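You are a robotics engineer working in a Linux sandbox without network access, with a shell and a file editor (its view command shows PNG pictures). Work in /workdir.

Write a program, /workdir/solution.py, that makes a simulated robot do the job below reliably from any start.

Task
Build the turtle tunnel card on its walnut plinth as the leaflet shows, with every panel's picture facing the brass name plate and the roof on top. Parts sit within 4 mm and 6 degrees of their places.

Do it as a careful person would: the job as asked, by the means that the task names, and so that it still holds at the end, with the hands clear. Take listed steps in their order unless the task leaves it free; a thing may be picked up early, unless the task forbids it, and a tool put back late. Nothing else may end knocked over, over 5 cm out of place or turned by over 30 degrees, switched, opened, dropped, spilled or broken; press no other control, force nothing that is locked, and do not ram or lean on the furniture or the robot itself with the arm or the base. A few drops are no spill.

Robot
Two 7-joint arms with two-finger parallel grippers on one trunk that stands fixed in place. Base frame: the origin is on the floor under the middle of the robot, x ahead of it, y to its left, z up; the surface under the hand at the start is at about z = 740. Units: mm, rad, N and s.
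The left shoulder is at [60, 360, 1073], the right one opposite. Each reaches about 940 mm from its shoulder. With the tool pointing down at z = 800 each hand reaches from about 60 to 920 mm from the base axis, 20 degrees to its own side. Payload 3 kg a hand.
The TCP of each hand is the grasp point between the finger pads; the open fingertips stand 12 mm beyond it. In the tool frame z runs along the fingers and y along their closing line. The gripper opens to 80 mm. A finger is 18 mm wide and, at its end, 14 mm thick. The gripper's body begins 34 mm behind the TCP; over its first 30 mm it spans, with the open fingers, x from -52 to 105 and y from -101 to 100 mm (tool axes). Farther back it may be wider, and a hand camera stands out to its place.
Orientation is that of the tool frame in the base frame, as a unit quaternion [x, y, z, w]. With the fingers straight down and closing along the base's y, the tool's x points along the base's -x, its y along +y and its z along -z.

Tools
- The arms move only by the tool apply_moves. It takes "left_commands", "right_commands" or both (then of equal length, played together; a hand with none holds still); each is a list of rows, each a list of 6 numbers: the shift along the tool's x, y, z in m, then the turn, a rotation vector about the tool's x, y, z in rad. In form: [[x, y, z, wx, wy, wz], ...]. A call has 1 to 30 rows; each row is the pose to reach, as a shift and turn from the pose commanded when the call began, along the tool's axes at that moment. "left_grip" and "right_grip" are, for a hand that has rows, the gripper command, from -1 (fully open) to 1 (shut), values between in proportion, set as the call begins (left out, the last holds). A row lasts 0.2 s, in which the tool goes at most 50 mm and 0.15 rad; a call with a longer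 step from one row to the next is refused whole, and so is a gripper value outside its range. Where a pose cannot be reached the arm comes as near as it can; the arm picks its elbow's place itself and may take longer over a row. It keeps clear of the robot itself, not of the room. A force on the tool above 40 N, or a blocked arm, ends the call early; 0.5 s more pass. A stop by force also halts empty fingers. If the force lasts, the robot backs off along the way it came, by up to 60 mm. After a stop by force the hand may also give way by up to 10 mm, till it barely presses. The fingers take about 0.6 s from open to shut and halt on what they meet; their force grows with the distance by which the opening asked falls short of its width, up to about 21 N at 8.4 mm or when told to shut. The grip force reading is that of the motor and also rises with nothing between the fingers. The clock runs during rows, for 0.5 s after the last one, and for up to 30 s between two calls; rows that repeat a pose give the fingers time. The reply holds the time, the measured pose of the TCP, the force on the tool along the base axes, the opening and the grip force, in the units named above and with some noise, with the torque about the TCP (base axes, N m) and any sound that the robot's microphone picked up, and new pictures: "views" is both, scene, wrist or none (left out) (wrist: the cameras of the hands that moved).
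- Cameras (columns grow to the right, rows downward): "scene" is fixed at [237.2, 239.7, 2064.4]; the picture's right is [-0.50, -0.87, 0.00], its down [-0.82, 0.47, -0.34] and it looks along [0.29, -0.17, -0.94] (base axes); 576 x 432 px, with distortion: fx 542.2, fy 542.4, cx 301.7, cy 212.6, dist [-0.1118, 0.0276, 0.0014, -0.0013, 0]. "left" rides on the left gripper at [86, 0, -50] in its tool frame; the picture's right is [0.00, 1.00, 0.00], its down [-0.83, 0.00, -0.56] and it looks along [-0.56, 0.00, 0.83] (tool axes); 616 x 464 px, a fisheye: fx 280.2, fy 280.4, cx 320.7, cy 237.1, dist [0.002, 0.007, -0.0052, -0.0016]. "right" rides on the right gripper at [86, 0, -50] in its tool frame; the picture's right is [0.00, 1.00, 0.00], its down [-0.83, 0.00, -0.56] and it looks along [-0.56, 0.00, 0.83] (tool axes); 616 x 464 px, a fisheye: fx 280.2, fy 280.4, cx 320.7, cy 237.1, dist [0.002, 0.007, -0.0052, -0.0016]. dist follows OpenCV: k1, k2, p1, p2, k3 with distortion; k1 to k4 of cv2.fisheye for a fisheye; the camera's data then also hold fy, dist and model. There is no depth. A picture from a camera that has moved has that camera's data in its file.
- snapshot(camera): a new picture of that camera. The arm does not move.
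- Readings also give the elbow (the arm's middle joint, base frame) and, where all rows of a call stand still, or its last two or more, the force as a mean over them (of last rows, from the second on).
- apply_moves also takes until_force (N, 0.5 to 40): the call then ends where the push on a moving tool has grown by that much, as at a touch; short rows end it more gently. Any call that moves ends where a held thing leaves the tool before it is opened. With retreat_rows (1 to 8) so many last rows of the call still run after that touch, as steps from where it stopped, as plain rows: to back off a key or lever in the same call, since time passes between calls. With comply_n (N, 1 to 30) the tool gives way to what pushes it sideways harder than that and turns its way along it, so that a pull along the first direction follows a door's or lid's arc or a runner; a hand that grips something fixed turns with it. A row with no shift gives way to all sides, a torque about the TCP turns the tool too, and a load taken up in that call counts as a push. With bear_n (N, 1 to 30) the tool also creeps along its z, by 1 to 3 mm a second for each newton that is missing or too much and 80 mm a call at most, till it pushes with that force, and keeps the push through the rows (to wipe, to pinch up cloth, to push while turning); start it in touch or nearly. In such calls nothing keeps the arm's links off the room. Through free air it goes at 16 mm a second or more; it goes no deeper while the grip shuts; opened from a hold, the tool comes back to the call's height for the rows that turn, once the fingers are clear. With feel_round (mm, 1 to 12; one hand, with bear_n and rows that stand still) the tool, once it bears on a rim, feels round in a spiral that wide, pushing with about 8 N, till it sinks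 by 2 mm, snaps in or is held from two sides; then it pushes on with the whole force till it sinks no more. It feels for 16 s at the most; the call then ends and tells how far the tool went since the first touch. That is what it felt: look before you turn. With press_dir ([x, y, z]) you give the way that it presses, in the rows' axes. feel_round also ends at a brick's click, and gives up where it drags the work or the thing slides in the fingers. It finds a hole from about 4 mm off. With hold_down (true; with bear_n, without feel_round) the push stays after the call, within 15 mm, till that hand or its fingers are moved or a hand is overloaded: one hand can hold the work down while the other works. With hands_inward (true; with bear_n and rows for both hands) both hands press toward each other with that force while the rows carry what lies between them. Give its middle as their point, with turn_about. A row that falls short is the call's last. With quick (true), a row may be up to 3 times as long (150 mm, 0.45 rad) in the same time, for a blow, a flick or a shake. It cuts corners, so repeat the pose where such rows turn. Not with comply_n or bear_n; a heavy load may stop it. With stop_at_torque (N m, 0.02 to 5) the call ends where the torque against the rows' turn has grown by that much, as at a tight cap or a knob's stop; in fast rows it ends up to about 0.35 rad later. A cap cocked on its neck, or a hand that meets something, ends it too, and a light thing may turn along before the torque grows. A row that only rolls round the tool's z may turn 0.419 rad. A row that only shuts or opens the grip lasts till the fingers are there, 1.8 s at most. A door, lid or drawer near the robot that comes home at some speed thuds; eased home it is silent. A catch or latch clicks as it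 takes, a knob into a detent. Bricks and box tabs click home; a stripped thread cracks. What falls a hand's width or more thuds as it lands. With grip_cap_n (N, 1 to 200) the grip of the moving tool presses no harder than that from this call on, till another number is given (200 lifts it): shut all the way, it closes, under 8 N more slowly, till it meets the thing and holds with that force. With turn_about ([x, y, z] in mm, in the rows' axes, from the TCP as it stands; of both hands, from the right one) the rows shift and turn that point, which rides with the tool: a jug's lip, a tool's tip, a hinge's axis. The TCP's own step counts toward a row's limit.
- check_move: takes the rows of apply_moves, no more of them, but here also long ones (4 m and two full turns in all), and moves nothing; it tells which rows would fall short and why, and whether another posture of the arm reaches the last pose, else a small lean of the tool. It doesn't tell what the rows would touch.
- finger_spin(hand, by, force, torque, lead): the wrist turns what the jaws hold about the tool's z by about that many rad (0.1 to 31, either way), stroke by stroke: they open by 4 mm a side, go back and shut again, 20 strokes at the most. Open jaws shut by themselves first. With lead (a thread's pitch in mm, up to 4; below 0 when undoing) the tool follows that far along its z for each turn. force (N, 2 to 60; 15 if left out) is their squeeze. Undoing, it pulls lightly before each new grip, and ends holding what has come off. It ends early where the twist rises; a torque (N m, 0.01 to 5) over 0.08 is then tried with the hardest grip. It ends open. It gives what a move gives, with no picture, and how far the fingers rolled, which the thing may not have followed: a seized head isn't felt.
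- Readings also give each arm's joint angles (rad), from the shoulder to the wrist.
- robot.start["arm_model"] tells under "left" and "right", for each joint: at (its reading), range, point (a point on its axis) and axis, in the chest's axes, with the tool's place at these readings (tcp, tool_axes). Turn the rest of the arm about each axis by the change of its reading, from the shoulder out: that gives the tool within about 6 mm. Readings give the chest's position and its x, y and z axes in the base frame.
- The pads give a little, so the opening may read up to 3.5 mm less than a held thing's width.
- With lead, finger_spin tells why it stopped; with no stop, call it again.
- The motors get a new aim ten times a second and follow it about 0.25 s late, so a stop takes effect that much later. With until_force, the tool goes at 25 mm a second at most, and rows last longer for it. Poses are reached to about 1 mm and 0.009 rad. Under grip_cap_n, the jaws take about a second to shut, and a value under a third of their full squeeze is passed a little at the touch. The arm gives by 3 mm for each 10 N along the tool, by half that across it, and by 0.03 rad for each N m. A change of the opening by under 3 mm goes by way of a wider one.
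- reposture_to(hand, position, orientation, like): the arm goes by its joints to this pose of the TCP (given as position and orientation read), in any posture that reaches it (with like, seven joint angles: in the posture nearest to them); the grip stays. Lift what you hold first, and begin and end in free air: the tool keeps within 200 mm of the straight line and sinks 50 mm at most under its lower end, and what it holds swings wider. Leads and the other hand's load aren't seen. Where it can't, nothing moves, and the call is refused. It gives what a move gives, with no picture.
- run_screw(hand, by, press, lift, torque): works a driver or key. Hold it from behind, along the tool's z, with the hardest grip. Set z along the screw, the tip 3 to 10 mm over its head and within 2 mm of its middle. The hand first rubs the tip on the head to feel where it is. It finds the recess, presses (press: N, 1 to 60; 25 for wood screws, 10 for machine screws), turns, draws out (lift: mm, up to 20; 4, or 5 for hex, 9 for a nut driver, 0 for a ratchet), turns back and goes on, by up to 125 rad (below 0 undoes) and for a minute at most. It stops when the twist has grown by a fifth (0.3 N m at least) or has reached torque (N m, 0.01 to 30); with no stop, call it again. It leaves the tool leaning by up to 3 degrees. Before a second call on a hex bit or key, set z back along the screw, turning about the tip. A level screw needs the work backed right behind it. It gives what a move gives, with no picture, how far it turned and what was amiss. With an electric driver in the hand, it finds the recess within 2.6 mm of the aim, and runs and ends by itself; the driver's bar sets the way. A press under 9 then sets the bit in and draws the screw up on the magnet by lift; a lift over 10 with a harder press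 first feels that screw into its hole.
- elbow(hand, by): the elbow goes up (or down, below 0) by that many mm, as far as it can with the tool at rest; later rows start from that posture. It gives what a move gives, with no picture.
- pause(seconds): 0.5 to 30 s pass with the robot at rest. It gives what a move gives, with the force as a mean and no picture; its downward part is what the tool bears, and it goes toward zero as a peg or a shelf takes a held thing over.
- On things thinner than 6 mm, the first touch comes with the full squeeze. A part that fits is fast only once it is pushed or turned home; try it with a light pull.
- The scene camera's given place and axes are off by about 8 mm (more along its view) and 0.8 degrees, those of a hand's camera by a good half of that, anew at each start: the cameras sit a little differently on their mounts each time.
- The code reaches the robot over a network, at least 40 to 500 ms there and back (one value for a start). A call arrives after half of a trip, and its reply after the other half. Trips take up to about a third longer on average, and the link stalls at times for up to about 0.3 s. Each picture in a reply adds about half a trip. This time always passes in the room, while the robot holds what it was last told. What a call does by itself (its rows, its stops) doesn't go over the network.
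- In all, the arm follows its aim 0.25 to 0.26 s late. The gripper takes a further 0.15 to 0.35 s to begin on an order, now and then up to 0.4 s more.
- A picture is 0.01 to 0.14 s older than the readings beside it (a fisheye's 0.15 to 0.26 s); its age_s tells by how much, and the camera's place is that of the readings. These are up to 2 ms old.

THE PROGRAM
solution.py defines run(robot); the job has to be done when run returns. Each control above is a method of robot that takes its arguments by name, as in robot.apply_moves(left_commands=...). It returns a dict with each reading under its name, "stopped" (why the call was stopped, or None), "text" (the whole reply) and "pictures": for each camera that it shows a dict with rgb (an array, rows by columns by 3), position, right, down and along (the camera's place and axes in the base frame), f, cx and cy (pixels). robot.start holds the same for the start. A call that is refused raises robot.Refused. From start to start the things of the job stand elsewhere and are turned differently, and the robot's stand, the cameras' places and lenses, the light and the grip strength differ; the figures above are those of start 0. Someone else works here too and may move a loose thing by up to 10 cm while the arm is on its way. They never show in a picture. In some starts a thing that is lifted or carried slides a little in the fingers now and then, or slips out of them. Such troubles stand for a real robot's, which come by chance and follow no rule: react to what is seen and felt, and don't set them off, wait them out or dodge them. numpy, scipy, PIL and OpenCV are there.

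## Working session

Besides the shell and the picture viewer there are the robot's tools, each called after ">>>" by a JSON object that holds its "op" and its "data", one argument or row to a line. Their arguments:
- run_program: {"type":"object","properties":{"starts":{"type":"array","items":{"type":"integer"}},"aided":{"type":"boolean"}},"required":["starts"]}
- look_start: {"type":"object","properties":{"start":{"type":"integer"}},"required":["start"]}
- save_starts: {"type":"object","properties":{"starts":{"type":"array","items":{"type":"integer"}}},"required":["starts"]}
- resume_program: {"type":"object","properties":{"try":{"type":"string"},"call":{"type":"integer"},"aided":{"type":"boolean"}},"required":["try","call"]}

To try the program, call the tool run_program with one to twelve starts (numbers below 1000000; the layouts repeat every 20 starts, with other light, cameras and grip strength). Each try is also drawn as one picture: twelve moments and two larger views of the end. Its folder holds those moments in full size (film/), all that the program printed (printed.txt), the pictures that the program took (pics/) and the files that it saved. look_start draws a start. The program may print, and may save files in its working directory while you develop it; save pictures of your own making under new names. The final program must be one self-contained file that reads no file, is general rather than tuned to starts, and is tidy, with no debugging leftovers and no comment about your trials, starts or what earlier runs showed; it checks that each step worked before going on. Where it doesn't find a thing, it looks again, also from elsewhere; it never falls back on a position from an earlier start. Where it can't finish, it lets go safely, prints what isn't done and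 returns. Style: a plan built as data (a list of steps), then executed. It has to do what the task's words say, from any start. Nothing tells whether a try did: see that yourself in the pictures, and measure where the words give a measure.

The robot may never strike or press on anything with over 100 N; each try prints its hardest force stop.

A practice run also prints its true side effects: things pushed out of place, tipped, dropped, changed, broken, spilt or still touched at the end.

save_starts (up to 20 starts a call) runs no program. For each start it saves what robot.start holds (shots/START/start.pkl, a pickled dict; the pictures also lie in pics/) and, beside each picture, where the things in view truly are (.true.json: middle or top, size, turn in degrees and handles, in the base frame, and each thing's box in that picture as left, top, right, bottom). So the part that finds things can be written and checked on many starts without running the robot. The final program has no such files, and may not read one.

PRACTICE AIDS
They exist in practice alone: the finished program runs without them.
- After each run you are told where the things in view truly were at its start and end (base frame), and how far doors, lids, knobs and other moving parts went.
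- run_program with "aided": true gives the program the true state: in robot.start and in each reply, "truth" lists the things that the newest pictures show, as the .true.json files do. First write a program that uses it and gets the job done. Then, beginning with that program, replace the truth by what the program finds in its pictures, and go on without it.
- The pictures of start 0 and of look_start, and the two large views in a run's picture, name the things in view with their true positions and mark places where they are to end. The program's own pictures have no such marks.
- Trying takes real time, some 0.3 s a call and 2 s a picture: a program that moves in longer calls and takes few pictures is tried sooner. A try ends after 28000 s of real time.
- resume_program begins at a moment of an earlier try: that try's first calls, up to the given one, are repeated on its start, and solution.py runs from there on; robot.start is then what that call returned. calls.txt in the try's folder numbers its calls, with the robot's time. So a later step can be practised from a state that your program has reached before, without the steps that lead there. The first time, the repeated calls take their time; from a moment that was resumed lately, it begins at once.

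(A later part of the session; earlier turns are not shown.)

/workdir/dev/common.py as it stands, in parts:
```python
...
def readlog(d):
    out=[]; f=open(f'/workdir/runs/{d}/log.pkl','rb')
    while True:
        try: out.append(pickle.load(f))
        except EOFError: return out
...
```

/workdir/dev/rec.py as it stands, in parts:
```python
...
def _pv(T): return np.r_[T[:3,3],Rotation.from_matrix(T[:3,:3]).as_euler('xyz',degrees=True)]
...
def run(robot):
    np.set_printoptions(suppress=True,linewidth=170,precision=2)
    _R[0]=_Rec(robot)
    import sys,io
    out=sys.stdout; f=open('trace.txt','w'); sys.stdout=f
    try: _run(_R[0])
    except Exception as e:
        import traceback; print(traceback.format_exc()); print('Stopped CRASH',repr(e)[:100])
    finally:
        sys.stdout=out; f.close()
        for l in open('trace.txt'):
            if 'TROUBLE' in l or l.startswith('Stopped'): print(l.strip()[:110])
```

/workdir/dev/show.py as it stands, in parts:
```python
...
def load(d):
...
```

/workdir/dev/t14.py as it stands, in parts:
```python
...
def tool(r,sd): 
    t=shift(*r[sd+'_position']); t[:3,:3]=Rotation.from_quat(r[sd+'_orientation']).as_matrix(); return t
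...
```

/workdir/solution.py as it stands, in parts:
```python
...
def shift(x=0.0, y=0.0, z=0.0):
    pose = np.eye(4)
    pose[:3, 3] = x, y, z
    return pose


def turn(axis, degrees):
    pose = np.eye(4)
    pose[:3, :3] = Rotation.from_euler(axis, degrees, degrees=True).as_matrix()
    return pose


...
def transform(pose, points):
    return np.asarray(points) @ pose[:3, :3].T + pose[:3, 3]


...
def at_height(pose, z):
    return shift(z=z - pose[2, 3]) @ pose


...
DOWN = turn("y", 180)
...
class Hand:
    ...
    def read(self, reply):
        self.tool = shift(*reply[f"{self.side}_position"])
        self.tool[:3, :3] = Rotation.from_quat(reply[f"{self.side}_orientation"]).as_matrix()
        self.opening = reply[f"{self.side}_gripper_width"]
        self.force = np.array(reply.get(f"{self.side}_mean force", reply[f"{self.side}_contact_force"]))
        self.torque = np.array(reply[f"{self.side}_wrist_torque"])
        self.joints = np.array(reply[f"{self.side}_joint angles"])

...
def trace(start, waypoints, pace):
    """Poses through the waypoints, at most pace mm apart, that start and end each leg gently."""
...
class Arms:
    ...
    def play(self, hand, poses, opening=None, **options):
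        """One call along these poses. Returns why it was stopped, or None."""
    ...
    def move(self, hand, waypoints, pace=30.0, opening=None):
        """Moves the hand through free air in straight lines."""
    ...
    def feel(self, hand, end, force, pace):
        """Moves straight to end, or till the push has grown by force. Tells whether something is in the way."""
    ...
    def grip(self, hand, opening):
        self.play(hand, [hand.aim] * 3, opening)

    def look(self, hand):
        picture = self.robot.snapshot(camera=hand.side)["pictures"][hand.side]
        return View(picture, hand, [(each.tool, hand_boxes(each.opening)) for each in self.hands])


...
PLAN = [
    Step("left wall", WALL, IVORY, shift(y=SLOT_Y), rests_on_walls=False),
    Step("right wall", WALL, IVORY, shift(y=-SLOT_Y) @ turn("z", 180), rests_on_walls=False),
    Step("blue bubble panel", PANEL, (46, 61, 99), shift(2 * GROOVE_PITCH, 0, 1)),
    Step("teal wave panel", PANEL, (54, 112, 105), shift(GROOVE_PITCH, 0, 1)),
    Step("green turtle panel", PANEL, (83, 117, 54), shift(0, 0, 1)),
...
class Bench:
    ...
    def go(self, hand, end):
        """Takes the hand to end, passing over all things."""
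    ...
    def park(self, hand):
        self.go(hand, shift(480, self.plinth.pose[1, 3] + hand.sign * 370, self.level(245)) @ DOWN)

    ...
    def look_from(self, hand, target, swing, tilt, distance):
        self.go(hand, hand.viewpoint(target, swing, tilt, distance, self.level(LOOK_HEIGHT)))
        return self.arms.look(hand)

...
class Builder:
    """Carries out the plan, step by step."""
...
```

View /tmp/m.png

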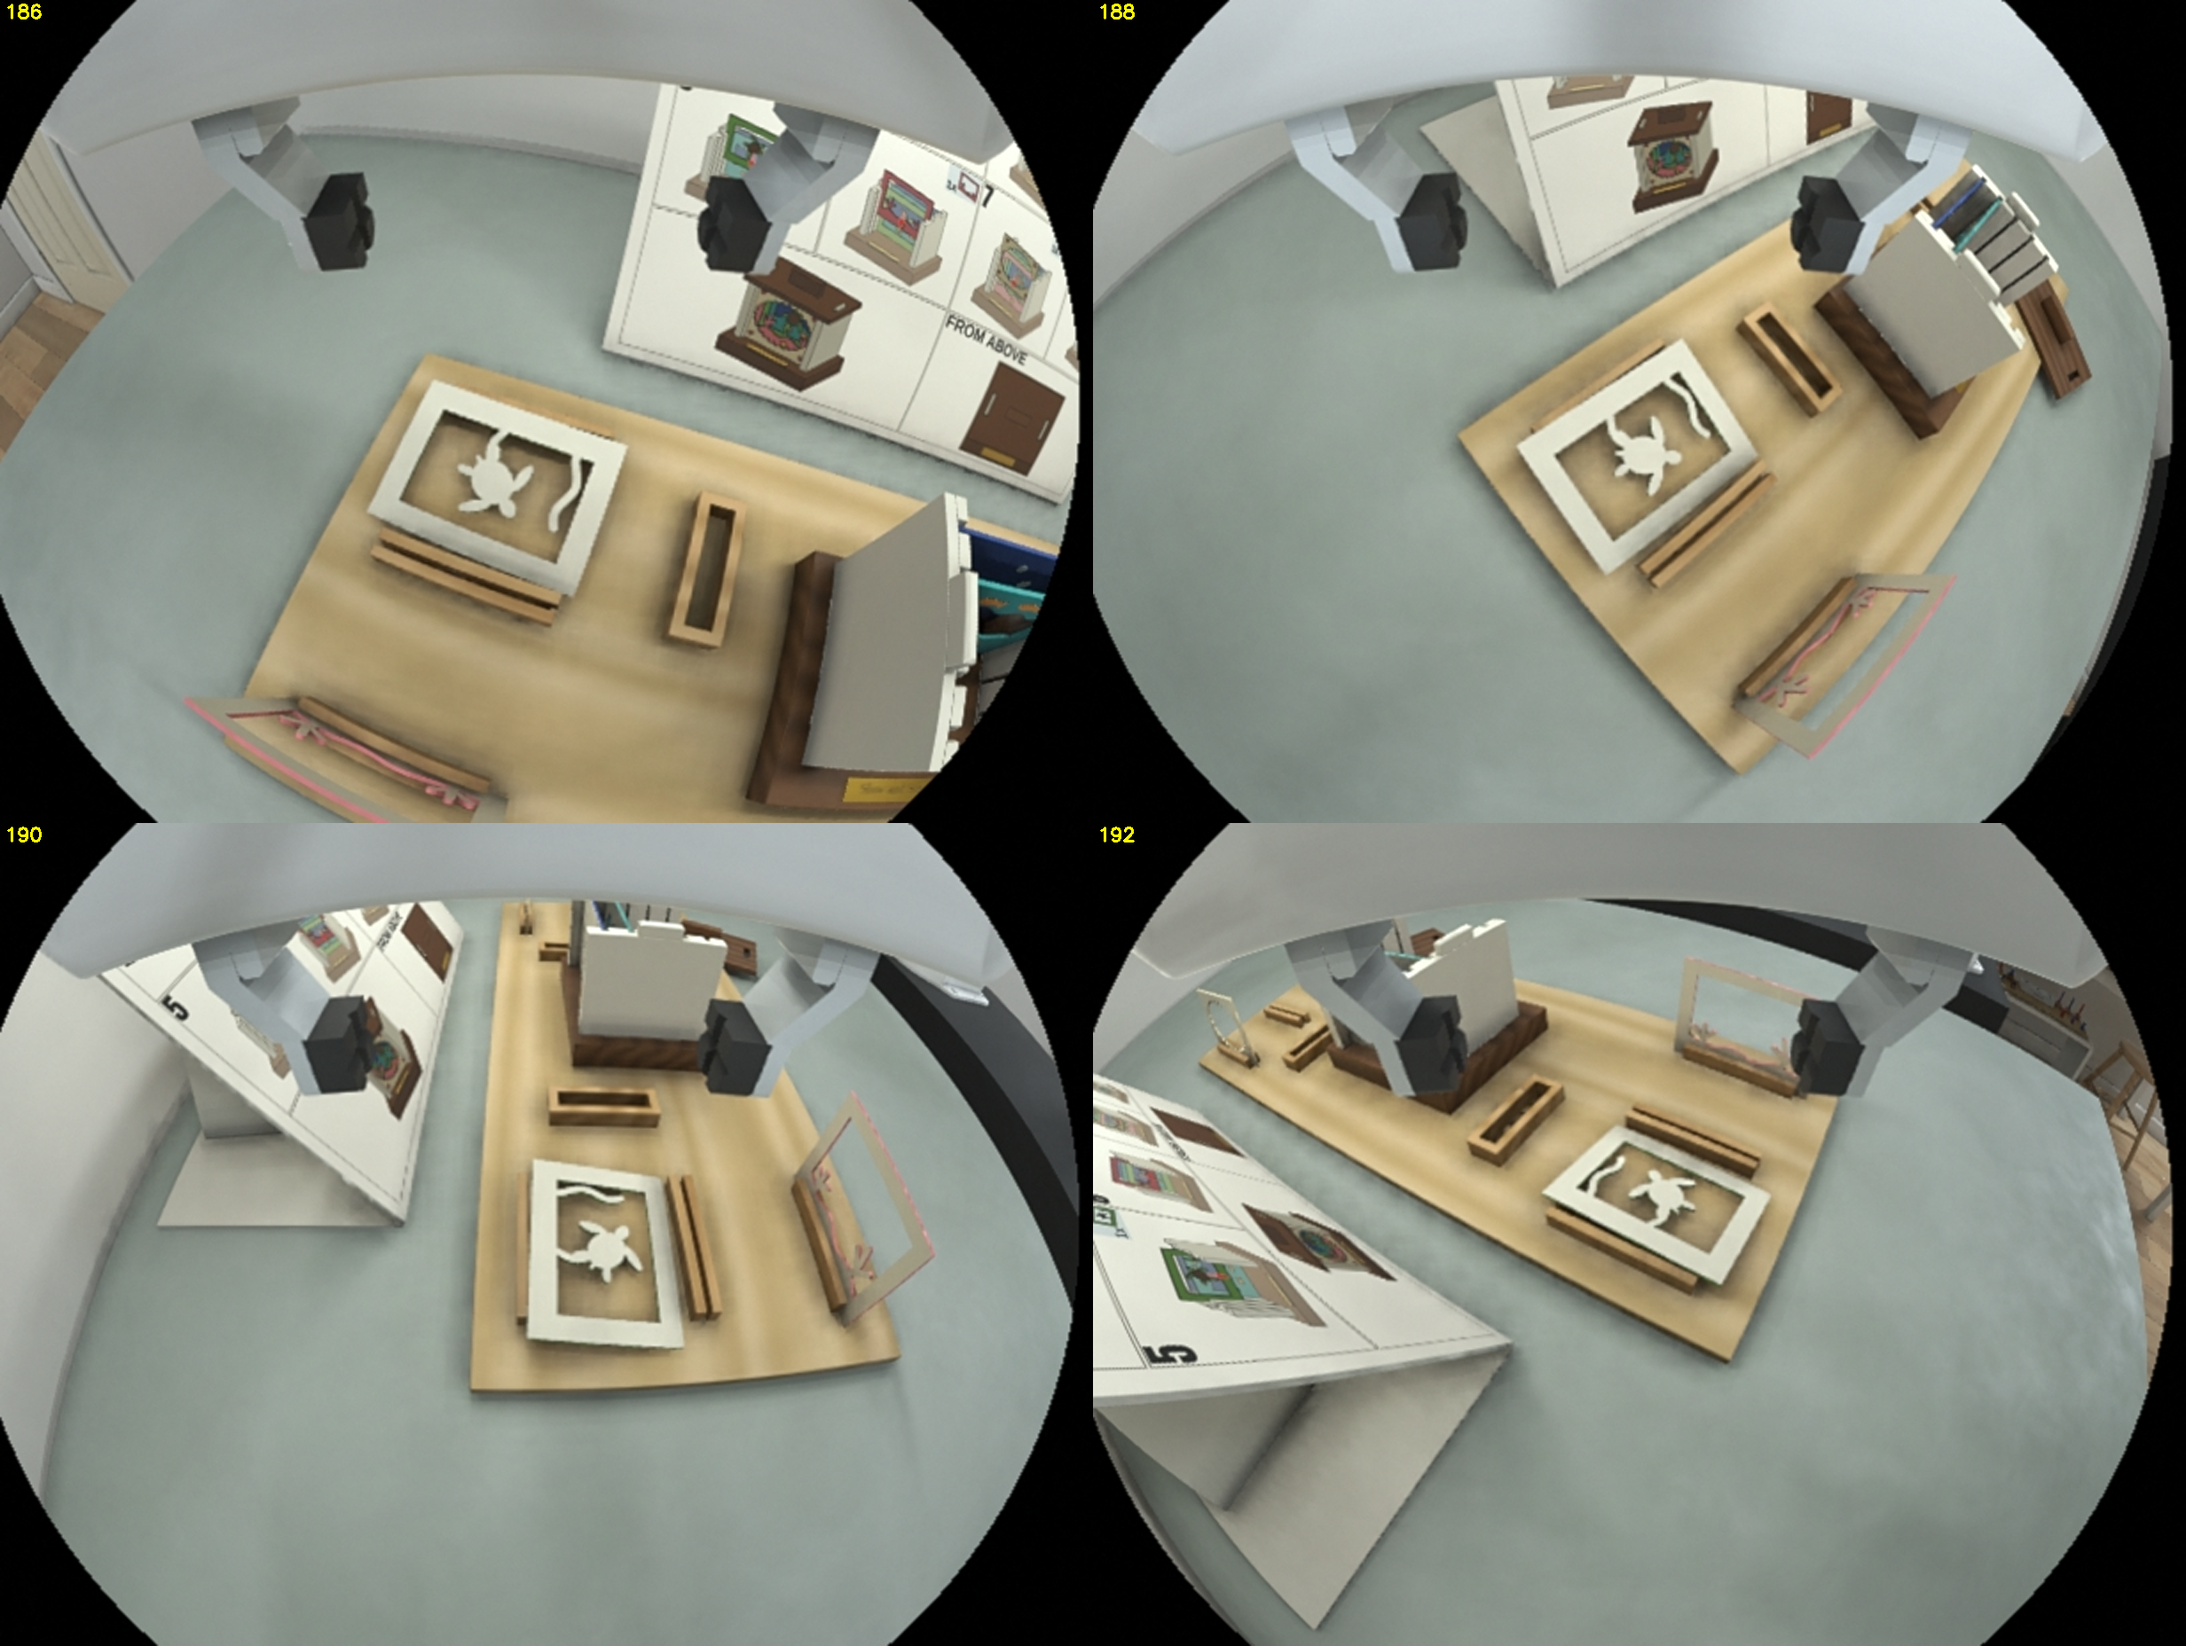

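```bash
cd /workdir; cat > dev/resume.py <<'E'


# ---- development: restore a builder from a recorded try
def _readlog(d):
    out=[]; f=open(f'/workdir/runs/{d}/log.pkl','rb')
    while True:
        try: out.append(_pk.load(f))
        except EOFError: return out
def restore(robot,d,call):
    log=_readlog(d); now=robot.start
    robot.start=log[0][2]; _pk.dump(('start0',{},log[0][2]),open('start0.pkl','wb'))
    builder=Builder(robot); b=builder.bench; st=log[call][2]['_state']
    for t in b.things: t.pose=st['things'][t.name]
    b.built[:]=PLAN[:st['built']]
    last=[r for _,_,r in log[:call+1] if 'left_position' in r][-1]
    for h,x in zip(b.hands,st['hands']):
        h.mount_error,h.camera_offset=x[:2]; h.read(last); h.aim=h.tool; h.aim_doubt=4
    return builder
def tr(name):
    for t in _R[0].last.get('truth',[]):
        if name in t['name']: return t
def say(builder,hand,name,tag=''):
    h=hand; print('SAY',tag,'tool',_pv(h.tool),'F',h.force,'w',h.opening)
def peek(builder,hand,name,tag=''):
    builder.arms.look(hand); t=tr(name)
    print('SAY',tag,f'[{_R[0].n}]',t and (t['centre'],t['yaw'],t['tilt'],t['foot_top_z']))
E
sed -i "s/if 'TROUBLE' in l or l.startswith('Stopped'): print(l.strip()\[:110\])/if 'TROUBLE' in l or l.startswith('Stopped') or l.startswith('SAY'): print(l.strip()[:170 if l.startswith('SAY') else 110])/" dev/rec.py
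cat > dev/x1.py <<'E'
def _run(robot):
    B=restore(robot,'015_start14',182); b=B.bench; A=B.arms; L,R=b.hands
    b.park(R)
    A.grip(L,0)
    # is the window a hole? probe inside the window and on the frame
    for x,y in ((733-12,216+25),(733,216+49)):
        b.go(L,shift(x,y,800)@DOWN)
        A.feel(L,shift(x,y,755)@DOWN,3,2); say(B,L,'green',f'probe {x},{y}')
        A.move(L,[shift(x,y,800)@DOWN])
    A.grip(L,80)
    A.move(L,[shift(733,216,790)@DOWN])
    peek(B,L,'green')
    A.feel(L,shift(733,216,755)@DOWN,3,2); say(B,L,'green','touch')
    for k in range(4):
        s=L.aim
        st=A.play(L,[shift(y=5*(i+1))@s for i in range(10)]+[shift(y=50)@s]*2,bear_n=5); L.aim=L.tool
        say(B,L,'green',f'drag {st}'); peek(B,L,'green')
    print(robot.last['text'])
    b.look_from(L,np.array([733,400,745.]),0,0,200); peek(B,L,'green')
E
cat src/*.py dev/rec.py dev/resume.py dev/x1.py > solution.py
```

```text
(no output)
```

>>> {"op": "resume_program", "data": {
  "try": "015_start14",
  "call": 182,
  "aided": true
}}

```text
start 14: the program ran to its end; ended at 394 s after 28 calls; force stops 1, the hardest at 40 N; side effects: none; picture: runs/016_start14/film.png
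truly, at the start (base frame, mm): grooved side wall middle [722.0, 104.0, 805.0], turned -90.0 degrees; grooved side wall middle [722.0, -144.0, 805.0], turned 90.0 degrees; cream window panel middle [770.0, -252.0, 791.0], turned -90.0 degrees; pink coral panel middle [589.0, 212.0, 791.0], turned -90.0 degrees; green turtle panel middle [770.0, 212.0, 791.0], turned -90.0 degrees; teal wave panel middle [700.0, -252.0, 791.0], turned -90.0 degrees; blue bubble panel middle [680.0, 212.0, 791.0], turned -90.0 degrees; walnut roof middle [564.0, -213.0, 764.0], turned -21.0 degrees; walnut plinth middle [680.0, -20.0, 763.0], turned -90.0 degrees; tunnel card board middle [677.0, -20.0, 752.0], turned -90.0 degrees; tunnel card leaflet middle [942.0, -20.0, 873.0], turned -90.0 degrees
truly, at the end (base frame, mm): grooved side wall middle [686.0, 37.0, 813.0], turned -90.0 degrees; grooved side wall middle [686.0, -76.0, 813.0], turned 90.0 degrees; cream window panel middle [769.0, -252.0, 791.0], turned -90.0 degrees; pink coral panel middle [589.0, 212.0, 791.0], turned -90.0 degrees; green turtle panel middle [730.0, 365.0, 741.0], turned -87.0 degrees; teal wave panel middle [704.0, -20.0, 815.0], turned -90.0 degrees; blue bubble panel middle [722.0, -19.0, 815.0], turned -90.0 degrees; walnut roof middle [564.0, -213.0, 764.0], turned -21.0 degrees; walnut plinth middle [679.0, -20.0, 763.0], turned -90.0 degrees; tunnel card board middle [677.0, -20.0, 752.0], turned -90.0 degrees
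SAY probe 721,241 tool [ 721.9   240.7   771.9   179.77   -0.11 -180.  ] F [-0.2 -1.   0.8] w 0.0
SAY probe 733,265 tool [ 733.2   264.6   773.8   179.77   -0.11 -180.  ] F [0.7 0.3 0.7] w 0.0
SAY  [15] ([730.0, 217.0, 758.0], -89.0, 99, [751.0, 766.0])
SAY touch tool [ 733.6   215.4   773.8  -179.77    0.23 -179.88] F [-0.1  0.8  0.6] w 79.6
SAY drag None tool [ 733.2   265.1   773.6  -179.66    0.23 -179.88] F [-0.4  -2.42  4.63] w 79.6
SAY  [18] ([731.0, 256.0, 758.0], -90.0, 99, [751.0, 766.0])
SAY drag None tool [ 733.4   315.4   766.6  -179.66    0.23 -179.88] F [0.15 0.09 0.08] w 79.6
SAY  [20] ([732.0, 291.0, 755.0], -90.0, 94, [740.0, 770.0])
SAY drag None tool [ 733.7   365.3   752.3  -179.77    0.23 -179.88] F [-0.15 -0.16 -0.04] w 79.4
SAY  [22] ([731.0, 341.0, 747.0], -88.0, 90, [740.0, 754.0])
SAY drag stopped in row 6 (left hand): the force on the tool passed its limit at 40 N (the readings are from after the stop); the commanded pose is now the measured one t
SAY  [24] ([730.0, 365.0, 741.0], -87.0, 90, [740.0, 742.0])
SAY  [28] ([730.0, 365.0, 741.0], -87.0, 90, [740.0, 742.0])
```

```bash
cd /workdir; tail -8 runs/016_start14/calls.txt; python - <<'E'
s=open('dev/resume.py').read()
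s=s.replace("last=[r for _,_,r in log[:call+1] if 'left_position' in r][-1]","last=robot.pause(seconds=0.5)")
open('dev/resume.py','w').write(s)
E
cat > dev/x2.py <<'E'
def _run(robot):
    B=restore(robot,'015_start14',182); b=B.bench; A=B.arms; L,R=b.hands
    P=shift(730,365,742)@turn('z',3)
    b.go(L,P@shift(z=35)@DOWN)
    A.feel(L,P@shift(z=8)@DOWN,3,2); say(B,L,'green','touch')
    z=L.tool[2,3]; S=at_height(P,z-1.5)
    A.move(L,[S@DOWN]); say(B,L,'green','press')
    for a in (-30,-60,-93):
        A.move(L,[S@turn('z',a)@DOWN]); say(B,L,'green','turn'); peek(B,L,'green')
    A.move(L,[shift(y=-34)@S@turn('z',-93)@DOWN],pace=5); say(B,L,'green','in'); peek(B,L,'green')
    A.move(L,[shift(z=40)@L.aim],pace=5)
    b.look_from(L,np.array([733,350,745.]),0,0,200); peek(B,L,'green')
E
cat src/*.py dev/rec.py dev/resume.py dev/x2.py > solution.py
```

```text
203 385.8 s apply_moves
204 386.1 s snapshot
205 388.3 s apply_moves
206 388.6 s snapshot
207 391.2 s apply_moves
208 392.4 s reposture_to
209 392.8 s snapshot
210 393.3 s snapshot
```

>>> {"op": "resume_program", "data": {
  "try": "016_start14",
  "call": 210,
  "aided": true
}}

```text
start 14: the program ran to its end; ended at 424 s after 18 calls; force stops 1, the hardest at 40 N; side effects: none; picture: runs/017_start14/film.png
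truly, at the start (base frame, mm): grooved side wall middle [722.0, 104.0, 805.0], turned -90.0 degrees; grooved side wall middle [722.0, -144.0, 805.0], turned 90.0 degrees; cream window panel middle [770.0, -252.0, 791.0], turned -90.0 degrees; pink coral panel middle [589.0, 212.0, 791.0], turned -90.0 degrees; green turtle panel middle [770.0, 212.0, 791.0], turned -90.0 degrees; teal wave panel middle [700.0, -252.0, 791.0], turned -90.0 degrees; blue bubble panel middle [680.0, 212.0, 791.0], turned -90.0 degrees; walnut roof middle [564.0, -213.0, 764.0], turned -21.0 degrees; walnut plinth middle [680.0, -20.0, 763.0], turned -90.0 degrees; tunnel card board middle [677.0, -20.0, 752.0], turned -90.0 degrees; tunnel card leaflet middle [942.0, -20.0, 873.0], turned -90.0 degrees
truly, at the end (base frame, mm): grooved side wall middle [686.0, 37.0, 813.0], turned -90.0 degrees; grooved side wall middle [686.0, -76.0, 813.0], turned 90.0 degrees; cream window panel middle [769.0, -252.0, 791.0], turned -90.0 degrees; pink coral panel middle [589.0, 212.0, 791.0], turned -90.0 degrees; green turtle panel middle [738.0, 344.0, 741.0], turned -140.0 degrees; teal wave panel middle [704.0, -20.0, 815.0], turned -90.0 degrees; blue bubble panel middle [722.0, -19.0, 815.0], turned -90.0 degrees; walnut roof middle [564.0, -213.0, 764.0], turned -21.0 degrees; walnut plinth middle [679.0, -20.0, 763.0], turned -90.0 degrees; tunnel card board middle [677.0, -20.0, 752.0], turned -90.0 degrees; tunnel card leaflet middle [942.0, -20.0, 873.0], turned -90.0 degrees
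SAY touch tool [ 729.9   365.4   754.4  -180.      0.   -176.91] F [-0.3  0.1 -0.8] w 79.7
SAY press tool [ 730.1   364.7   754.4  -180.      0.   -176.91] F [0.6 0.9 2. ] w 79.7
SAY turn tool [730.4  365.2  754.3  180.     0.   152.59] F [-0.4 -1.3  5. ] w 79.6
SAY  [7] ([733.0, 374.0, 741.0], -104.0, 90, [740.0, 742.0])
SAY turn tool [729.9  365.2  754.4  179.95   0.1  123.03] F [2.2 0.  8.9] w 79.6
SAY  [9] ([735.0, 372.0, 741.0], -121.0, 90, [740.0, 742.0])
SAY turn tool [730.9  364.2  754.1  180.    -0.16  90.08] F [1.3 0.1 9.6] w 79.8
SAY  [11] ([738.0, 367.0, 741.0], -140.0, 90, [740.0, 742.0])
SAY in tool [730.1  333.4  754.3  180.    -0.16  90.16] F [ 0.   4.  10.2] w 79.7
SAY  [13] ([738.0, 345.0, 741.0], -140.0, 90, [740.0, 742.0])
SAY  [18] ([738.0, 344.0, 741.0], -140.0, 90, [740.0, 742.0])
```

```bash
cd /workdir; tail -1 runs/017_start14/calls.txt; cat > dev/x3.py <<'E'
def _run(robot):
    B=restore(robot,'015_start14',182); b=B.bench; A=B.arms; L,R=b.hands
    def cur():
        A.look(L); t=tr('green'); return shift(t['centre'][0],t['centre'][1],742)@turn('z',t['yaw']+90)
    P=cur()
    b.go(L,P@shift(z=25)@DOWN)
    A.feel(L,P@shift(z=8)@DOWN,2,2); say(B,L,'green','touch')
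    z=L.tool[2,3]; S=at_height(P,z-0.7)
    A.play(L,trace(L.aim,[S@DOWN,shift(y=15)@S@turn('z',-65)@DOWN],10)); say(B,L,'green','turn'); peek(B,L,'green')
    A.move(L,[shift(z=40)@L.aim],pace=5)
    P=cur()
    # two point push on the outer edge toward the board
    T=shift(P[0,3],P[1,3]+65,752.3)@turn('z',-90)@DOWN
    A.move(L,[shift(z=20)@T],opening=50)
    A.feel(L,shift(z=-3)@T,2,1.5); say(B,L,'green','table')
    T=at_height(T,L.tool[2,3]+0.2)
    A.move(L,[T]); say(B,L,'green','table')
    hit=A.feel(L,shift(y=290+80+9-3-T[1,3])@T,5,2); say(B,L,'green',f'pushed {hit}'); peek(B,L,'green')
    A.move(L,[shift(y=5)@L.aim,shift(y=5,z=40)@L.aim],pace=5)
    b.look_from(L,np.array([733,350,745.]),0,0,200); peek(B,L,'green')
E
cat src/*.py dev/rec.py dev/resume.py dev/x3.py > solution.py; cd dev; python - <<'E'
from common import *
for d,c,n in (('009_start2',87,'blue'),('012_start14',103,'blue'),('010_start3',168,'pink'),('012_start18',76,'wall')):
    log=readlog(d)
    for i in range(c-6,c+3):
        if log[i][2].get('stopped'): print(d,i,log[i][2]['stopped'][:50],log[i][2]['left_position'],log[i][2]['right_position'])
    for i in range(c+1,len(log)):
        t=[t for t in log[i][2].get('truth',[]) if n in t['name']]; p=[t for t in log[i][2].get('truth',[]) if 'board' in t['name']]
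        if t and p and log[i][0]=='snapshot': print(d,i,[(x['centre'],x['yaw'],x['tilt'],x['foot_top_z']) for x in t],p[0]['centre']); break
E
```

```text
228 423.5 s snapshot
009_start2 87 stopped in row 9 (left hand): the held thing left  [633.6, 226.7, 973.7] [541.6, -50.3, 943.2]
009_start2 91 [([590.0, 261.0, 758.0], -90.0, 99, [751.0, 766.0])] [627.0, 30.0, 752.0]
012_start14 103 stopped in row 7 (left hand): the held thing left  [695.7, 124.1, 942.3] [578.9, -112.4, 953.3]
012_start14 114 [([640.0, 202.0, 758.0], -90.0, 99, [751.0, 766.0])] [677.0, -20.0, 752.0]
010_start3 168 stopped in row 9 (left hand): the held thing left  [625.5, 249.2, 958.9] [591.3, 46.9, 943.7]
010_start3 172 [([567.0, 311.0, 758.0], -91.0, 110, [742.0, 773.0])] [677.0, 130.0, 752.0]
012_start18 87 [([637.0, 103.0, 813.0], -94.0, 0, [759.0, 867.0]), ([642.0, -27.0, 829.0], 90.0, 0, [775.0, 883.0])] [627.0, 30.0, 752.0]
```

>>> {"op": "resume_program", "data": {
  "try": "017_start14",
  "call": 228,
  "aided": true
}}

```text
start 14: the program ran to its end; ended at 462 s after 19 calls; force stops 1, the hardest at 40 N; side effects: none; picture: runs/018_start14/film.png
truly, at the start (base frame, mm): grooved side wall middle [722.0, 104.0, 805.0], turned -90.0 degrees; grooved side wall middle [722.0, -144.0, 805.0], turned 90.0 degrees; cream window panel middle [770.0, -252.0, 791.0], turned -90.0 degrees; pink coral panel middle [589.0, 212.0, 791.0], turned -90.0 degrees; green turtle panel middle [770.0, 212.0, 791.0], turned -90.0 degrees; teal wave panel middle [700.0, -252.0, 791.0], turned -90.0 degrees; blue bubble panel middle [680.0, 212.0, 791.0], turned -90.0 degrees; walnut roof middle [564.0, -213.0, 764.0], turned -21.0 degrees; walnut plinth middle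 [680.0, -20.0, 763.0], turned -90.0 degrees; tunnel card board middle [677.0, -20.0, 752.0], turned -90.0 degrees; tunnel card leaflet middle [942.0, -20.0, 873.0], turned -90.0 degrees
truly, at the end (base frame, mm): grooved side wall middle [686.0, 37.0, 813.0], turned -90.0 degrees; grooved side wall middle [686.0, -76.0, 813.0], turned 90.0 degrees; cream window panel middle [769.0, -252.0, 791.0], turned -90.0 degrees; pink coral panel middle [589.0, 212.0, 791.0], turned -90.0 degrees; green turtle panel middle [739.0, 363.0, 741.0], turned -152.0 degrees; teal wave panel middle [704.0, -20.0, 815.0], turned -90.0 degrees; blue bubble panel middle [722.0, -19.0, 815.0], turned -90.0 degrees; walnut roof middle [564.0, -213.0, 764.0], turned -21.0 degrees; walnut plinth middle [679.0, -20.0, 763.0], turned -90.0 degrees; tunnel card board middle [677.0, -20.0, 752.0], turned -90.0 degrees; tunnel card leaflet middle [942.0, -20.0, 873.0], turned -90.0 degrees
SAY touch tool [738.8  364.4  754.4  180.     0.   131.07] F [0.4 0.1 0. ] w 79.7
SAY turn tool [ 739.2   379.6   754.3  -179.97   -0.16   66.08] F [ 0.5 -1.3  2.8] w 79.7
SAY  [7] ([739.0, 366.0, 741.0], -152.0, 90, [740.0, 742.0])
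SAY table tool [740.4  430.5  754.1  179.59   0.08  90.  ] F [ 0.2 -0.1  1.3] w 49.6
SAY table tool [740.5  430.5  754.1  179.59   0.08  90.  ] F [0.2 0.4 0.1] w 49.6
SAY pushed False tool [ 739.    375.8   754.5  -179.84    0.     90.  ] F [-0.16  0.1   0.1 ] w 49.6
SAY  [14] ([739.0, 363.0, 741.0], -152.0, 90, [740.0, 742.0])
SAY  [19] ([739.0, 363.0, 741.0], -152.0, 90, [740.0, 742.0])
```

```bash
cd /workdir; ls runs | tail -4; tail -1 runs/018_start14/calls.txt; cat > dev/x4.py <<'E'
def _run(robot):
    B=restore(robot,'015_start14',182); b=B.bench; A=B.arms; L,R=b.hands
    def cur():
        A.look(L); t=tr('green'); return shift(t['centre'][0],t['centre'][1],742)@turn('z',t['yaw']+90)
    P=cur()      # x toward the bottom edge
    # two point push on the top edge, turning it square against the board
    T=P@shift(x=-56,z=10.3)@DOWN
    b.go(L,shift(z=25)@T); A.grip(L,60)
    A.feel(L,shift(z=-3)@T,2,1.5); say(B,L,'green','table')
    z=L.tool[2,3]+0.1
    end=at_height(shift(P[0,3]+15,290+40-2,0)@turn('z',-90)@shift(x=-49)@DOWN,z)
    A.move(L,[at_height(T,z)]); say(B,L,'green','table')
    hit=A.feel(L,end,5,2); say(B,L,'green',f'pushed {hit}'); peek(B,L,'green')
    A.move(L,[shift(y=5)@L.aim,shift(y=5,z=40)@L.aim],pace=5)
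    b.look_from(L,np.array([733,350,745.]),0,0,200); peek(B,L,'green')
E
cat src/*.py dev/rec.py dev/resume.py dev/x4.py > solution.py
```

```text
015_start24
016_start14
017_start14
018_start14
247 461.5 s snapshot
```

>>> {"op": "resume_program", "data": {
  "try": "018_start14",
  "call": 247,
  "aided": true
}}

```text
start 14: the program ran to its end; ended at 493 s after 14 calls; force stops 0; side effects: none; picture: runs/019_start14/film.png
truly, at the start (base frame, mm): grooved side wall middle [722.0, 104.0, 805.0], turned -90.0 degrees; grooved side wall middle [722.0, -144.0, 805.0], turned 90.0 degrees; cream window panel middle [770.0, -252.0, 791.0], turned -90.0 degrees; pink coral panel middle [589.0, 212.0, 791.0], turned -90.0 degrees; green turtle panel middle [770.0, 212.0, 791.0], turned -90.0 degrees; teal wave panel middle [700.0, -252.0, 791.0], turned -90.0 degrees; blue bubble panel middle [680.0, 212.0, 791.0], turned -90.0 degrees; walnut roof middle [564.0, -213.0, 764.0], turned -21.0 degrees; walnut plinth middle [680.0, -20.0, 763.0], turned -90.0 degrees; tunnel card board middle [677.0, -20.0, 752.0], turned -90.0 degrees; tunnel card leaflet middle [942.0, -20.0, 873.0], turned -90.0 degrees
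truly, at the end (base frame, mm): grooved side wall middle [686.0, 37.0, 813.0], turned -90.0 degrees; grooved side wall middle [686.0, -76.0, 813.0], turned 90.0 degrees; cream window panel middle [769.0, -252.0, 791.0], turned -90.0 degrees; pink coral panel middle [589.0, 212.0, 791.0], turned -90.0 degrees; green turtle panel middle [747.0, 328.0, 741.0], turned -180.0 degrees; teal wave panel middle [704.0, -20.0, 815.0], turned -90.0 degrees; blue bubble panel middle [722.0, -19.0, 815.0], turned -90.0 degrees; walnut roof middle [564.0, -213.0, 764.0], turned -21.0 degrees; walnut plinth middle [679.0, -20.0, 763.0], turned -90.0 degrees; tunnel card board middle [677.0, -20.0, 752.0], turned -90.0 degrees; tunnel card leaflet middle [942.0, -20.0, 873.0], turned -90.0 degrees
SAY table tool [ 713.7   413.6   752.5  -179.9     0.06  118.15] F [-0.6 -0.7  0.1] w 59.9
SAY table tool [ 713.7   413.6   752.5  -179.9     0.06  118.15] F [ 0.6 -0.2  0.2] w 59.9
SAY pushed False tool [753.5  376.5  752.6  179.84  -0.16  90.  ] F [0.06 0.74 0.72] w 59.9
SAY  [9] ([747.0, 328.0, 741.0], -180.0, 90, [740.0, 742.0])
SAY  [14] ([747.0, 328.0, 741.0], -180.0, 90, [740.0, 742.0])
```

```bash
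cd /workdir; ls runs/019_start14/pics | tail -4; python - <<'E'
import cv2,glob
f=sorted(glob.glob('/workdir/runs/019_start14/pics/*left.png'))[-1]
im=cv2.imread(f)[::-1,::-1]; cv2.imwrite('/tmp/m.png',cv2.resize(im,None,fx=2.5,fy=2.5,interpolation=cv2.INTER_CUBIC))
E
cd dev; python - <<'E'
from common import *
for t in readlog('019_start14')[-1][2]['truth']: print(t)
E
```

```text
305_left.json
305_left.png
306_left.json
306_left.png
{'name': 'grooved side wall', 'centre': [686.0, 37.0, 813.0], 'size': [12.0, 96.0, 108.0], 'yaw': -90.0, 'tilt': 0, 'foot_top_z': [759.0, 867.0]}
{'name': 'grooved side wall', 'centre': [686.0, -76.0, 813.0], 'size': [12.0, 96.0, 108.0], 'yaw': 90.0, 'tilt': 0, 'foot_top_z': [759.0, 867.0]}
{'name': 'cream window panel', 'centre': [769.0, -252.0, 791.0], 'size': [110.0, 2.0, 80.0], 'yaw': -90.0, 'tilt': 5, 'foot_top_z': [751.0, 831.0]}
{'name': 'pink coral panel', 'centre': [589.0, 212.0, 791.0], 'size': [110.0, 2.0, 80.0], 'yaw': -90.0, 'tilt': 4, 'foot_top_z': [751.0, 831.0]}
{'name': 'green turtle panel', 'centre': [747.0, 328.0, 741.0], 'size': [110.0, 2.0, 80.0], 'yaw': -180.0, 'tilt': 90, 'foot_top_z': [740.0, 742.0]}
{'name': 'teal wave panel', 'centre': [704.0, -20.0, 815.0], 'size': [110.0, 2.0, 80.0], 'yaw': -90.0, 'tilt': 0, 'foot_top_z': [775.0, 855.0]}
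{'name': 'blue bubble panel', 'centre': [722.0, -19.0, 815.0], 'size': [110.0, 2.0, 80.0], 'yaw': -90.0, 'tilt': 0, 'foot_top_z': [775.0, 855.0]}
{'name': 'walnut roof', 'centre': [564.0, -213.0, 764.0], 'size': [144.0, 100.0, 27.0], 'yaw': -21.0, 'tilt': 0, 'foot_top_z': [751.0, 778.0]}
{'name': 'walnut plinth', 'centre': [679.0, -20.0, 763.0], 'size': [150.0, 121.0, 24.0], 'yaw': -90.0, 'tilt': 0, 'foot_top_z': [751.0, 775.0]}
{'name': 'tunnel card board', 'centre': [677.0, -20.0, 752.0], 'size': [620.0, 250.0, 25.0], 'yaw': -90.0, 'tilt': 0, 'foot_top_z': [740.0, 765.0]}
{'name': 'tunnel card leaflet', 'centre': [942.0, -20.0, 873.0], 'size': [420.0, 193.0, 265.0], 'yaw': -90.0, 'tilt': 0, 'foot_top_z': [740.0, 1005.0]}
```

View /tmp/m.png

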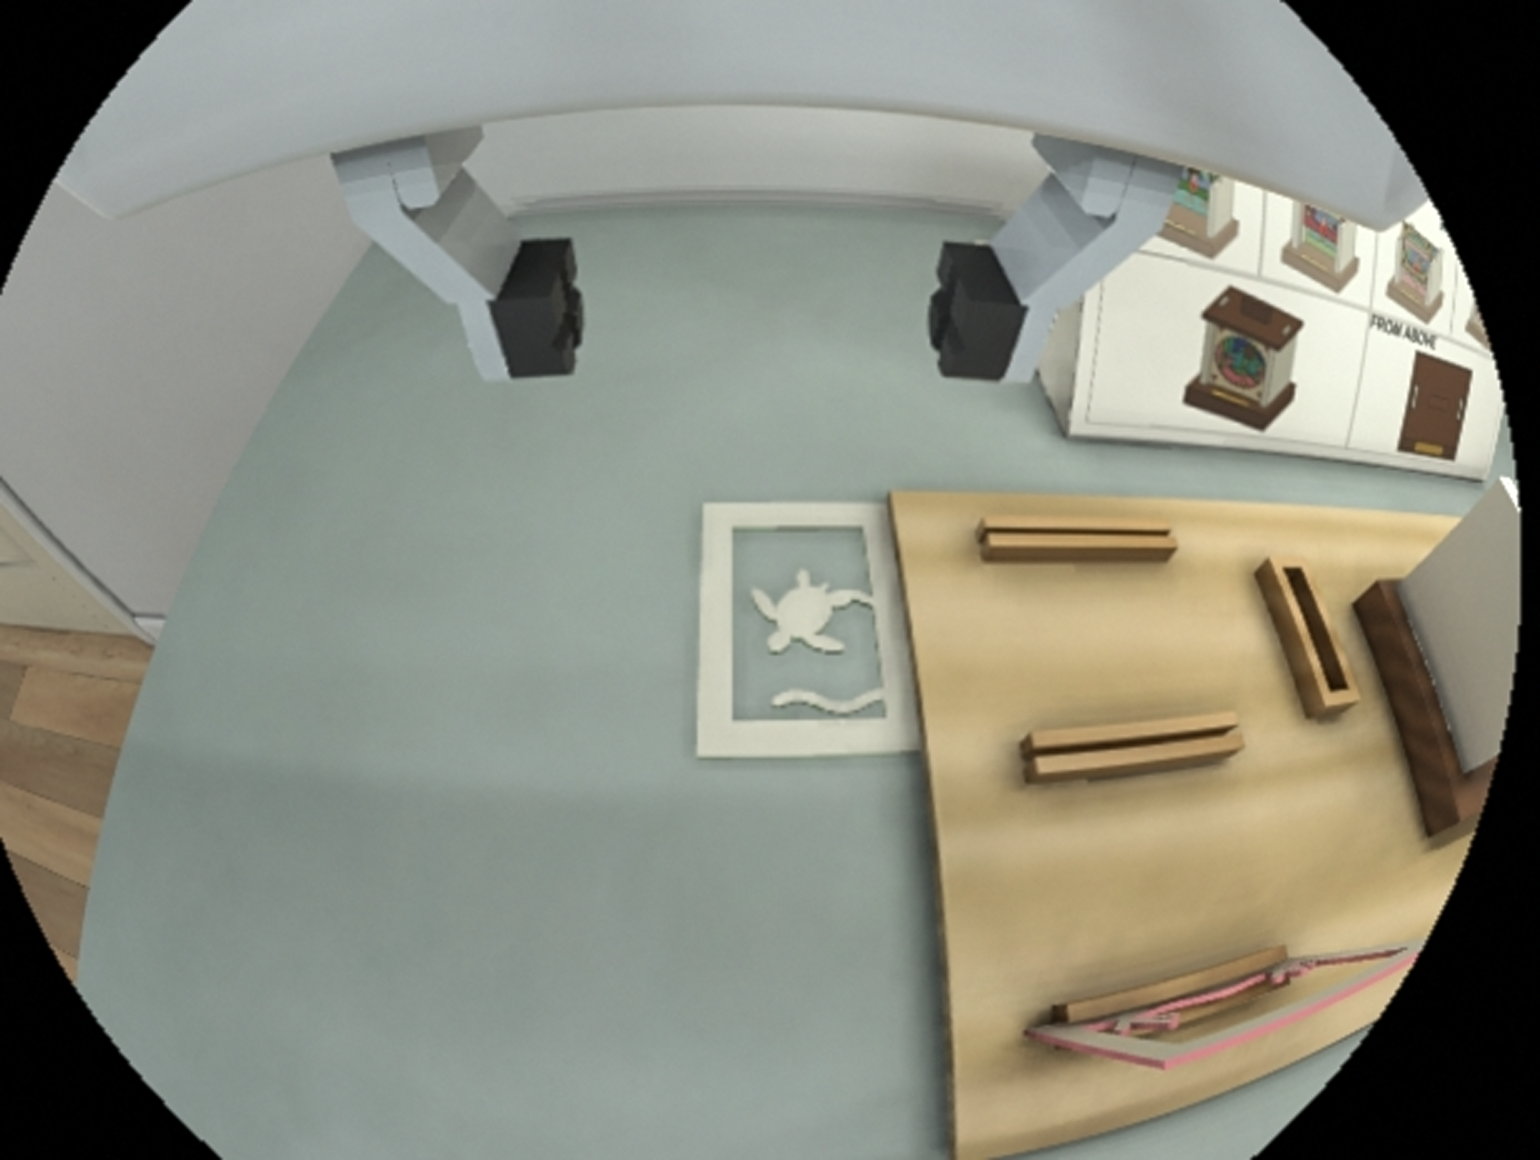

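```bash
cd /workdir; tail -1 runs/019_start14/calls.txt; cat > dev/x5.py <<'E'
def _run(robot):
    B=restore(robot,'015_start14',182); b=B.bench; A=B.arms; L,R=b.hands
    T=shift(747,328+56,752.4)@turn('z',-90)@DOWN
    b.go(L,shift(z=25)@T); A.grip(L,60)
    A.feel(L,shift(z=-3)@T,2,1.5); say(B,L,'green','table')
    T=at_height(T,L.tool[2,3]+0.1)
    A.move(L,[T])
    hit=A.feel(L,shift(y=-25)@T,4,1); say(B,L,'green',f'pushed {hit}'); peek(B,L,'green')
    A.move(L,[shift(y=5)@L.aim,shift(y=5,z=40)@L.aim],pace=5)
    b.look_from(L,np.array([747,290,745.]),90,25,150); peek(B,L,'green')
E
cat src/*.py dev/rec.py dev/resume.py dev/x5.py > solution.py
```

```text
261 492.3 s snapshot
```

>>> {"op": "resume_program", "data": {
  "try": "019_start14",
  "call": 261,
  "aided": true
}}

```text
start 14: the program ran to its end; ended at 520 s after 13 calls; force stops 0; side effects: none; picture: runs/020_start14/film.png
truly, at the start (base frame, mm): grooved side wall middle [722.0, 104.0, 805.0], turned -90.0 degrees; grooved side wall middle [722.0, -144.0, 805.0], turned 90.0 degrees; cream window panel middle [770.0, -252.0, 791.0], turned -90.0 degrees; pink coral panel middle [589.0, 212.0, 791.0], turned -90.0 degrees; green turtle panel middle [770.0, 212.0, 791.0], turned -90.0 degrees; teal wave panel middle [700.0, -252.0, 791.0], turned -90.0 degrees; blue bubble panel middle [680.0, 212.0, 791.0], turned -90.0 degrees; walnut roof middle [564.0, -213.0, 764.0], turned -21.0 degrees; walnut plinth middle [680.0, -20.0, 763.0], turned -90.0 degrees; tunnel card board middle [677.0, -20.0, 752.0], turned -90.0 degrees; tunnel card leaflet middle [942.0, -20.0, 873.0], turned -90.0 degrees
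truly, at the end (base frame, mm): grooved side wall middle [686.0, 37.0, 813.0], turned -90.0 degrees; grooved side wall middle [686.0, -77.0, 813.0], turned 90.0 degrees; cream window panel middle [769.0, -252.0, 791.0], turned -90.0 degrees; pink coral panel middle [589.0, 212.0, 791.0], turned -90.0 degrees; green turtle panel middle [748.0, 319.0, 741.0], turned 180.0 degrees; teal wave panel middle [704.0, -20.0, 815.0], turned -90.0 degrees; blue bubble panel middle [722.0, -19.0, 815.0], turned -90.0 degrees; walnut roof middle [564.0, -213.0, 764.0], turned -21.0 degrees; walnut plinth middle [679.0, -20.0, 763.0], turned -90.0 degrees; tunnel card board middle [677.0, -20.0, 752.0], turned -90.0 degrees; tunnel card leaflet middle [942.0, -20.0, 873.0], turned -90.0 degrees
SAY table tool [ 747.1   383.9   752.4  -180.      0.16   90.16] F [0.1 0.2 0. ] w 59.7
SAY pushed True tool [747.   367.9  752.4  180.     0.16  89.68] F [-0.2 -0.8 -0.6] w 59.7
SAY  [8] ([748.0, 319.0, 741.0], 180.0, 90, [740.0, 742.0])
SAY  [13] ([748.0, 319.0, 741.0], 180.0, 90, [740.0, 742.0])
```

```bash
cd /workdir; cat > dev/x6.py <<'E'
def hook(frame,u,w,theta,opening):
    # frame: x outward, z up; finger A's inner tip edge at (u,w); tool leans outward by theta
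    return frame@shift(u,0,w)@turn('y',theta)@shift(-opening/2,0,11.2)@turn('z',-90)@DOWN
def _run(robot):
    B=restore(robot,'015_start14',182); b=B.bench; A=B.arms; L,R=b.hands
    b.park(R)
    Lp=110; op=40
    F=shift(733,216-55,751)@turn('z',88)
    s=hook(F,Lp+4,4.4,15,op)
    b.go(L,shift(z=30)@s); A.grip(L,op)
    print('SAY',A.feel(L,shift(z=-2)@s,2,2)); say(B,L,'green','down')
    w0=4.4+L.tool[2,3]-s[2,3]+0.3
    def at(phi):
        th=min(15+phi*1.5,30); slide=min(2+phi*0.6,14); depth=3+12*min(max(phi-20,0)/40,1)
        p=np.radians(phi); t=np.radians(th)
        return hook(F,Lp*np.cos(p)-slide-(depth-3)*np.sin(t),w0+Lp*np.sin(p)-(depth-3)*np.cos(t),th,op)
    A.play(L,trace(L.aim,[hook(F,Lp+4,w0,15,op),at(0)],2)+[at(0)],until_force=10); say(B,L,'green','in'); peek(B,L,'green')
    for a,z in ((0,10),(10,30),(30,50),(50,60)):
        st=A.play(L,[at(p) for p in np.linspace(a,z,11)[1:]]+[at(z)],until_force=10); say(B,L,'green',f'{z} {st}'); peek(B,L,'green')
    A.play(L,trace(L.aim,[L.aim@shift(0,0,0)],5)*6,0); say(B,L,'green','closed'); peek(B,L,'green')
    A.move(L,[shift(z=60)@L.aim],pace=8); say(B,L,'green','lift'); peek(B,L,'green')
E
cat src/*.py dev/rec.py dev/resume.py dev/x6.py > solution.py
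```

```text
(no output)
```

>>> {"op": "resume_program", "data": {
  "try": "015_start14",
  "call": 182,
  "aided": true
}}

```text
start 14: the program ran to its end; ended at 380 s after 21 calls; force stops 0; side effects: none; picture: runs/021_start14/film.png
truly, at the start (base frame, mm): grooved side wall middle [722.0, 104.0, 805.0], turned -90.0 degrees; grooved side wall middle [722.0, -144.0, 805.0], turned 90.0 degrees; cream window panel middle [770.0, -252.0, 791.0], turned -90.0 degrees; pink coral panel middle [589.0, 212.0, 791.0], turned -90.0 degrees; green turtle panel middle [770.0, 212.0, 791.0], turned -90.0 degrees; teal wave panel middle [700.0, -252.0, 791.0], turned -90.0 degrees; blue bubble panel middle [680.0, 212.0, 791.0], turned -90.0 degrees; walnut roof middle [564.0, -213.0, 764.0], turned -21.0 degrees; walnut plinth middle [680.0, -20.0, 763.0], turned -90.0 degrees; tunnel card board middle [677.0, -20.0, 752.0], turned -90.0 degrees; tunnel card leaflet middle [942.0, -20.0, 873.0], turned -90.0 degrees
truly, at the end (base frame, mm): grooved side wall middle [686.0, 37.0, 813.0], turned -90.0 degrees; grooved side wall middle [686.0, -77.0, 813.0], turned 90.0 degrees; cream window panel middle [769.0, -252.0, 791.0], turned -90.0 degrees; pink coral panel middle [589.0, 212.0, 791.0], turned -90.0 degrees; green turtle panel middle [729.0, 211.0, 758.0], turned -90.0 degrees; teal wave panel middle [704.0, -20.0, 815.0], turned -90.0 degrees; blue bubble panel middle [722.0, -19.0, 815.0], turned -90.0 degrees; walnut roof middle [564.0, -213.0, 764.0], turned -21.0 degrees; walnut plinth middle [679.0, -20.0, 763.0], turned -90.0 degrees; tunnel card board middle [677.0, -20.0, 752.0], turned -90.0 degrees;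 tunnel card leaflet middle [942.0, -20.0, 873.0], turned -90.0 degrees
SAY True
SAY down tool [ 736.7   259.1   772.   -164.94   -0.07  177.91] F [ 0.1 -0.3  0.4] w 39.9
SAY in tool [ 736.1   253.9   771.9  -164.82   -0.07  177.91] F [-0.3  0.5  0.7] w 39.9
SAY  [9] ([730.0, 216.0, 758.0], -90.0, 99, [751.0, 766.0])
SAY 10 None tool [ 736.3   250.1   794.8  -150.21    0.36  178.2 ] F [ 0.  -1.4  0.1] w 39.9
SAY  [11] ([729.0, 211.0, 758.0], -90.0, 99, [751.0, 766.0])
SAY 30 None tool [ 734.5   229.4   826.9  -150.21    0.36  178.2 ] F [-0.3  0.1 -0.2] w 39.9
SAY  [13] ([729.0, 211.0, 758.0], -90.0, 99, [751.0, 766.0])
SAY 50 None tool [ 734.2   202.1   850.8  -150.21    0.36  178.2 ] F [ 0.2 -0.7  0.6] w 39.9
SAY  [15] ([729.0, 211.0, 758.0], -90.0, 99, [751.0, 766.0])
SAY 60 None tool [ 733.6   184.2   860.2  -150.21    0.36  178.2 ] F [-0.9  0.  -0.9] w 39.9
SAY  [17] ([729.0, 211.0, 758.0], -90.0, 99, [751.0, 766.0])
SAY closed tool [ 733.5   184.3   860.1  -150.21    0.36  178.2 ] F [-0.03  0.19 -0.03] w 0.1
SAY  [19] ([729.0, 211.0, 758.0], -90.0, 99, [751.0, 766.0])
SAY lift tool [ 733.4   184.7   920.   -150.21    0.36  178.2 ] F [ 0.3 -0.8 -0.4] w 0.1
SAY  [21] ([729.0, 211.0, 758.0], -90.0, 99, [751.0, 766.0])
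```

```bash
cd /workdir; python - <<'E'
s=open('dev/x6.py').read()
s=s[:s.index('    for a,z in')]+'''    for a,z in ((0,1),(1,2),(2,3),(3,4),(4,6),(6,8)):
        st=A.play(L,[at(p) for p in np.linspace(a,z,4)[1:]]+[at(z)],until_force=10); 
        print('SAY tip',transform(L.tool,(0,op/2*np.sign(L.tool[1,1]),11.2))); peek(B,L,'green')
'''
open('dev/x7.py','w').write(s)
E
cat src/*.py dev/rec.py dev/resume.py dev/x7.py > solution.py
```

```text
(no output)
```

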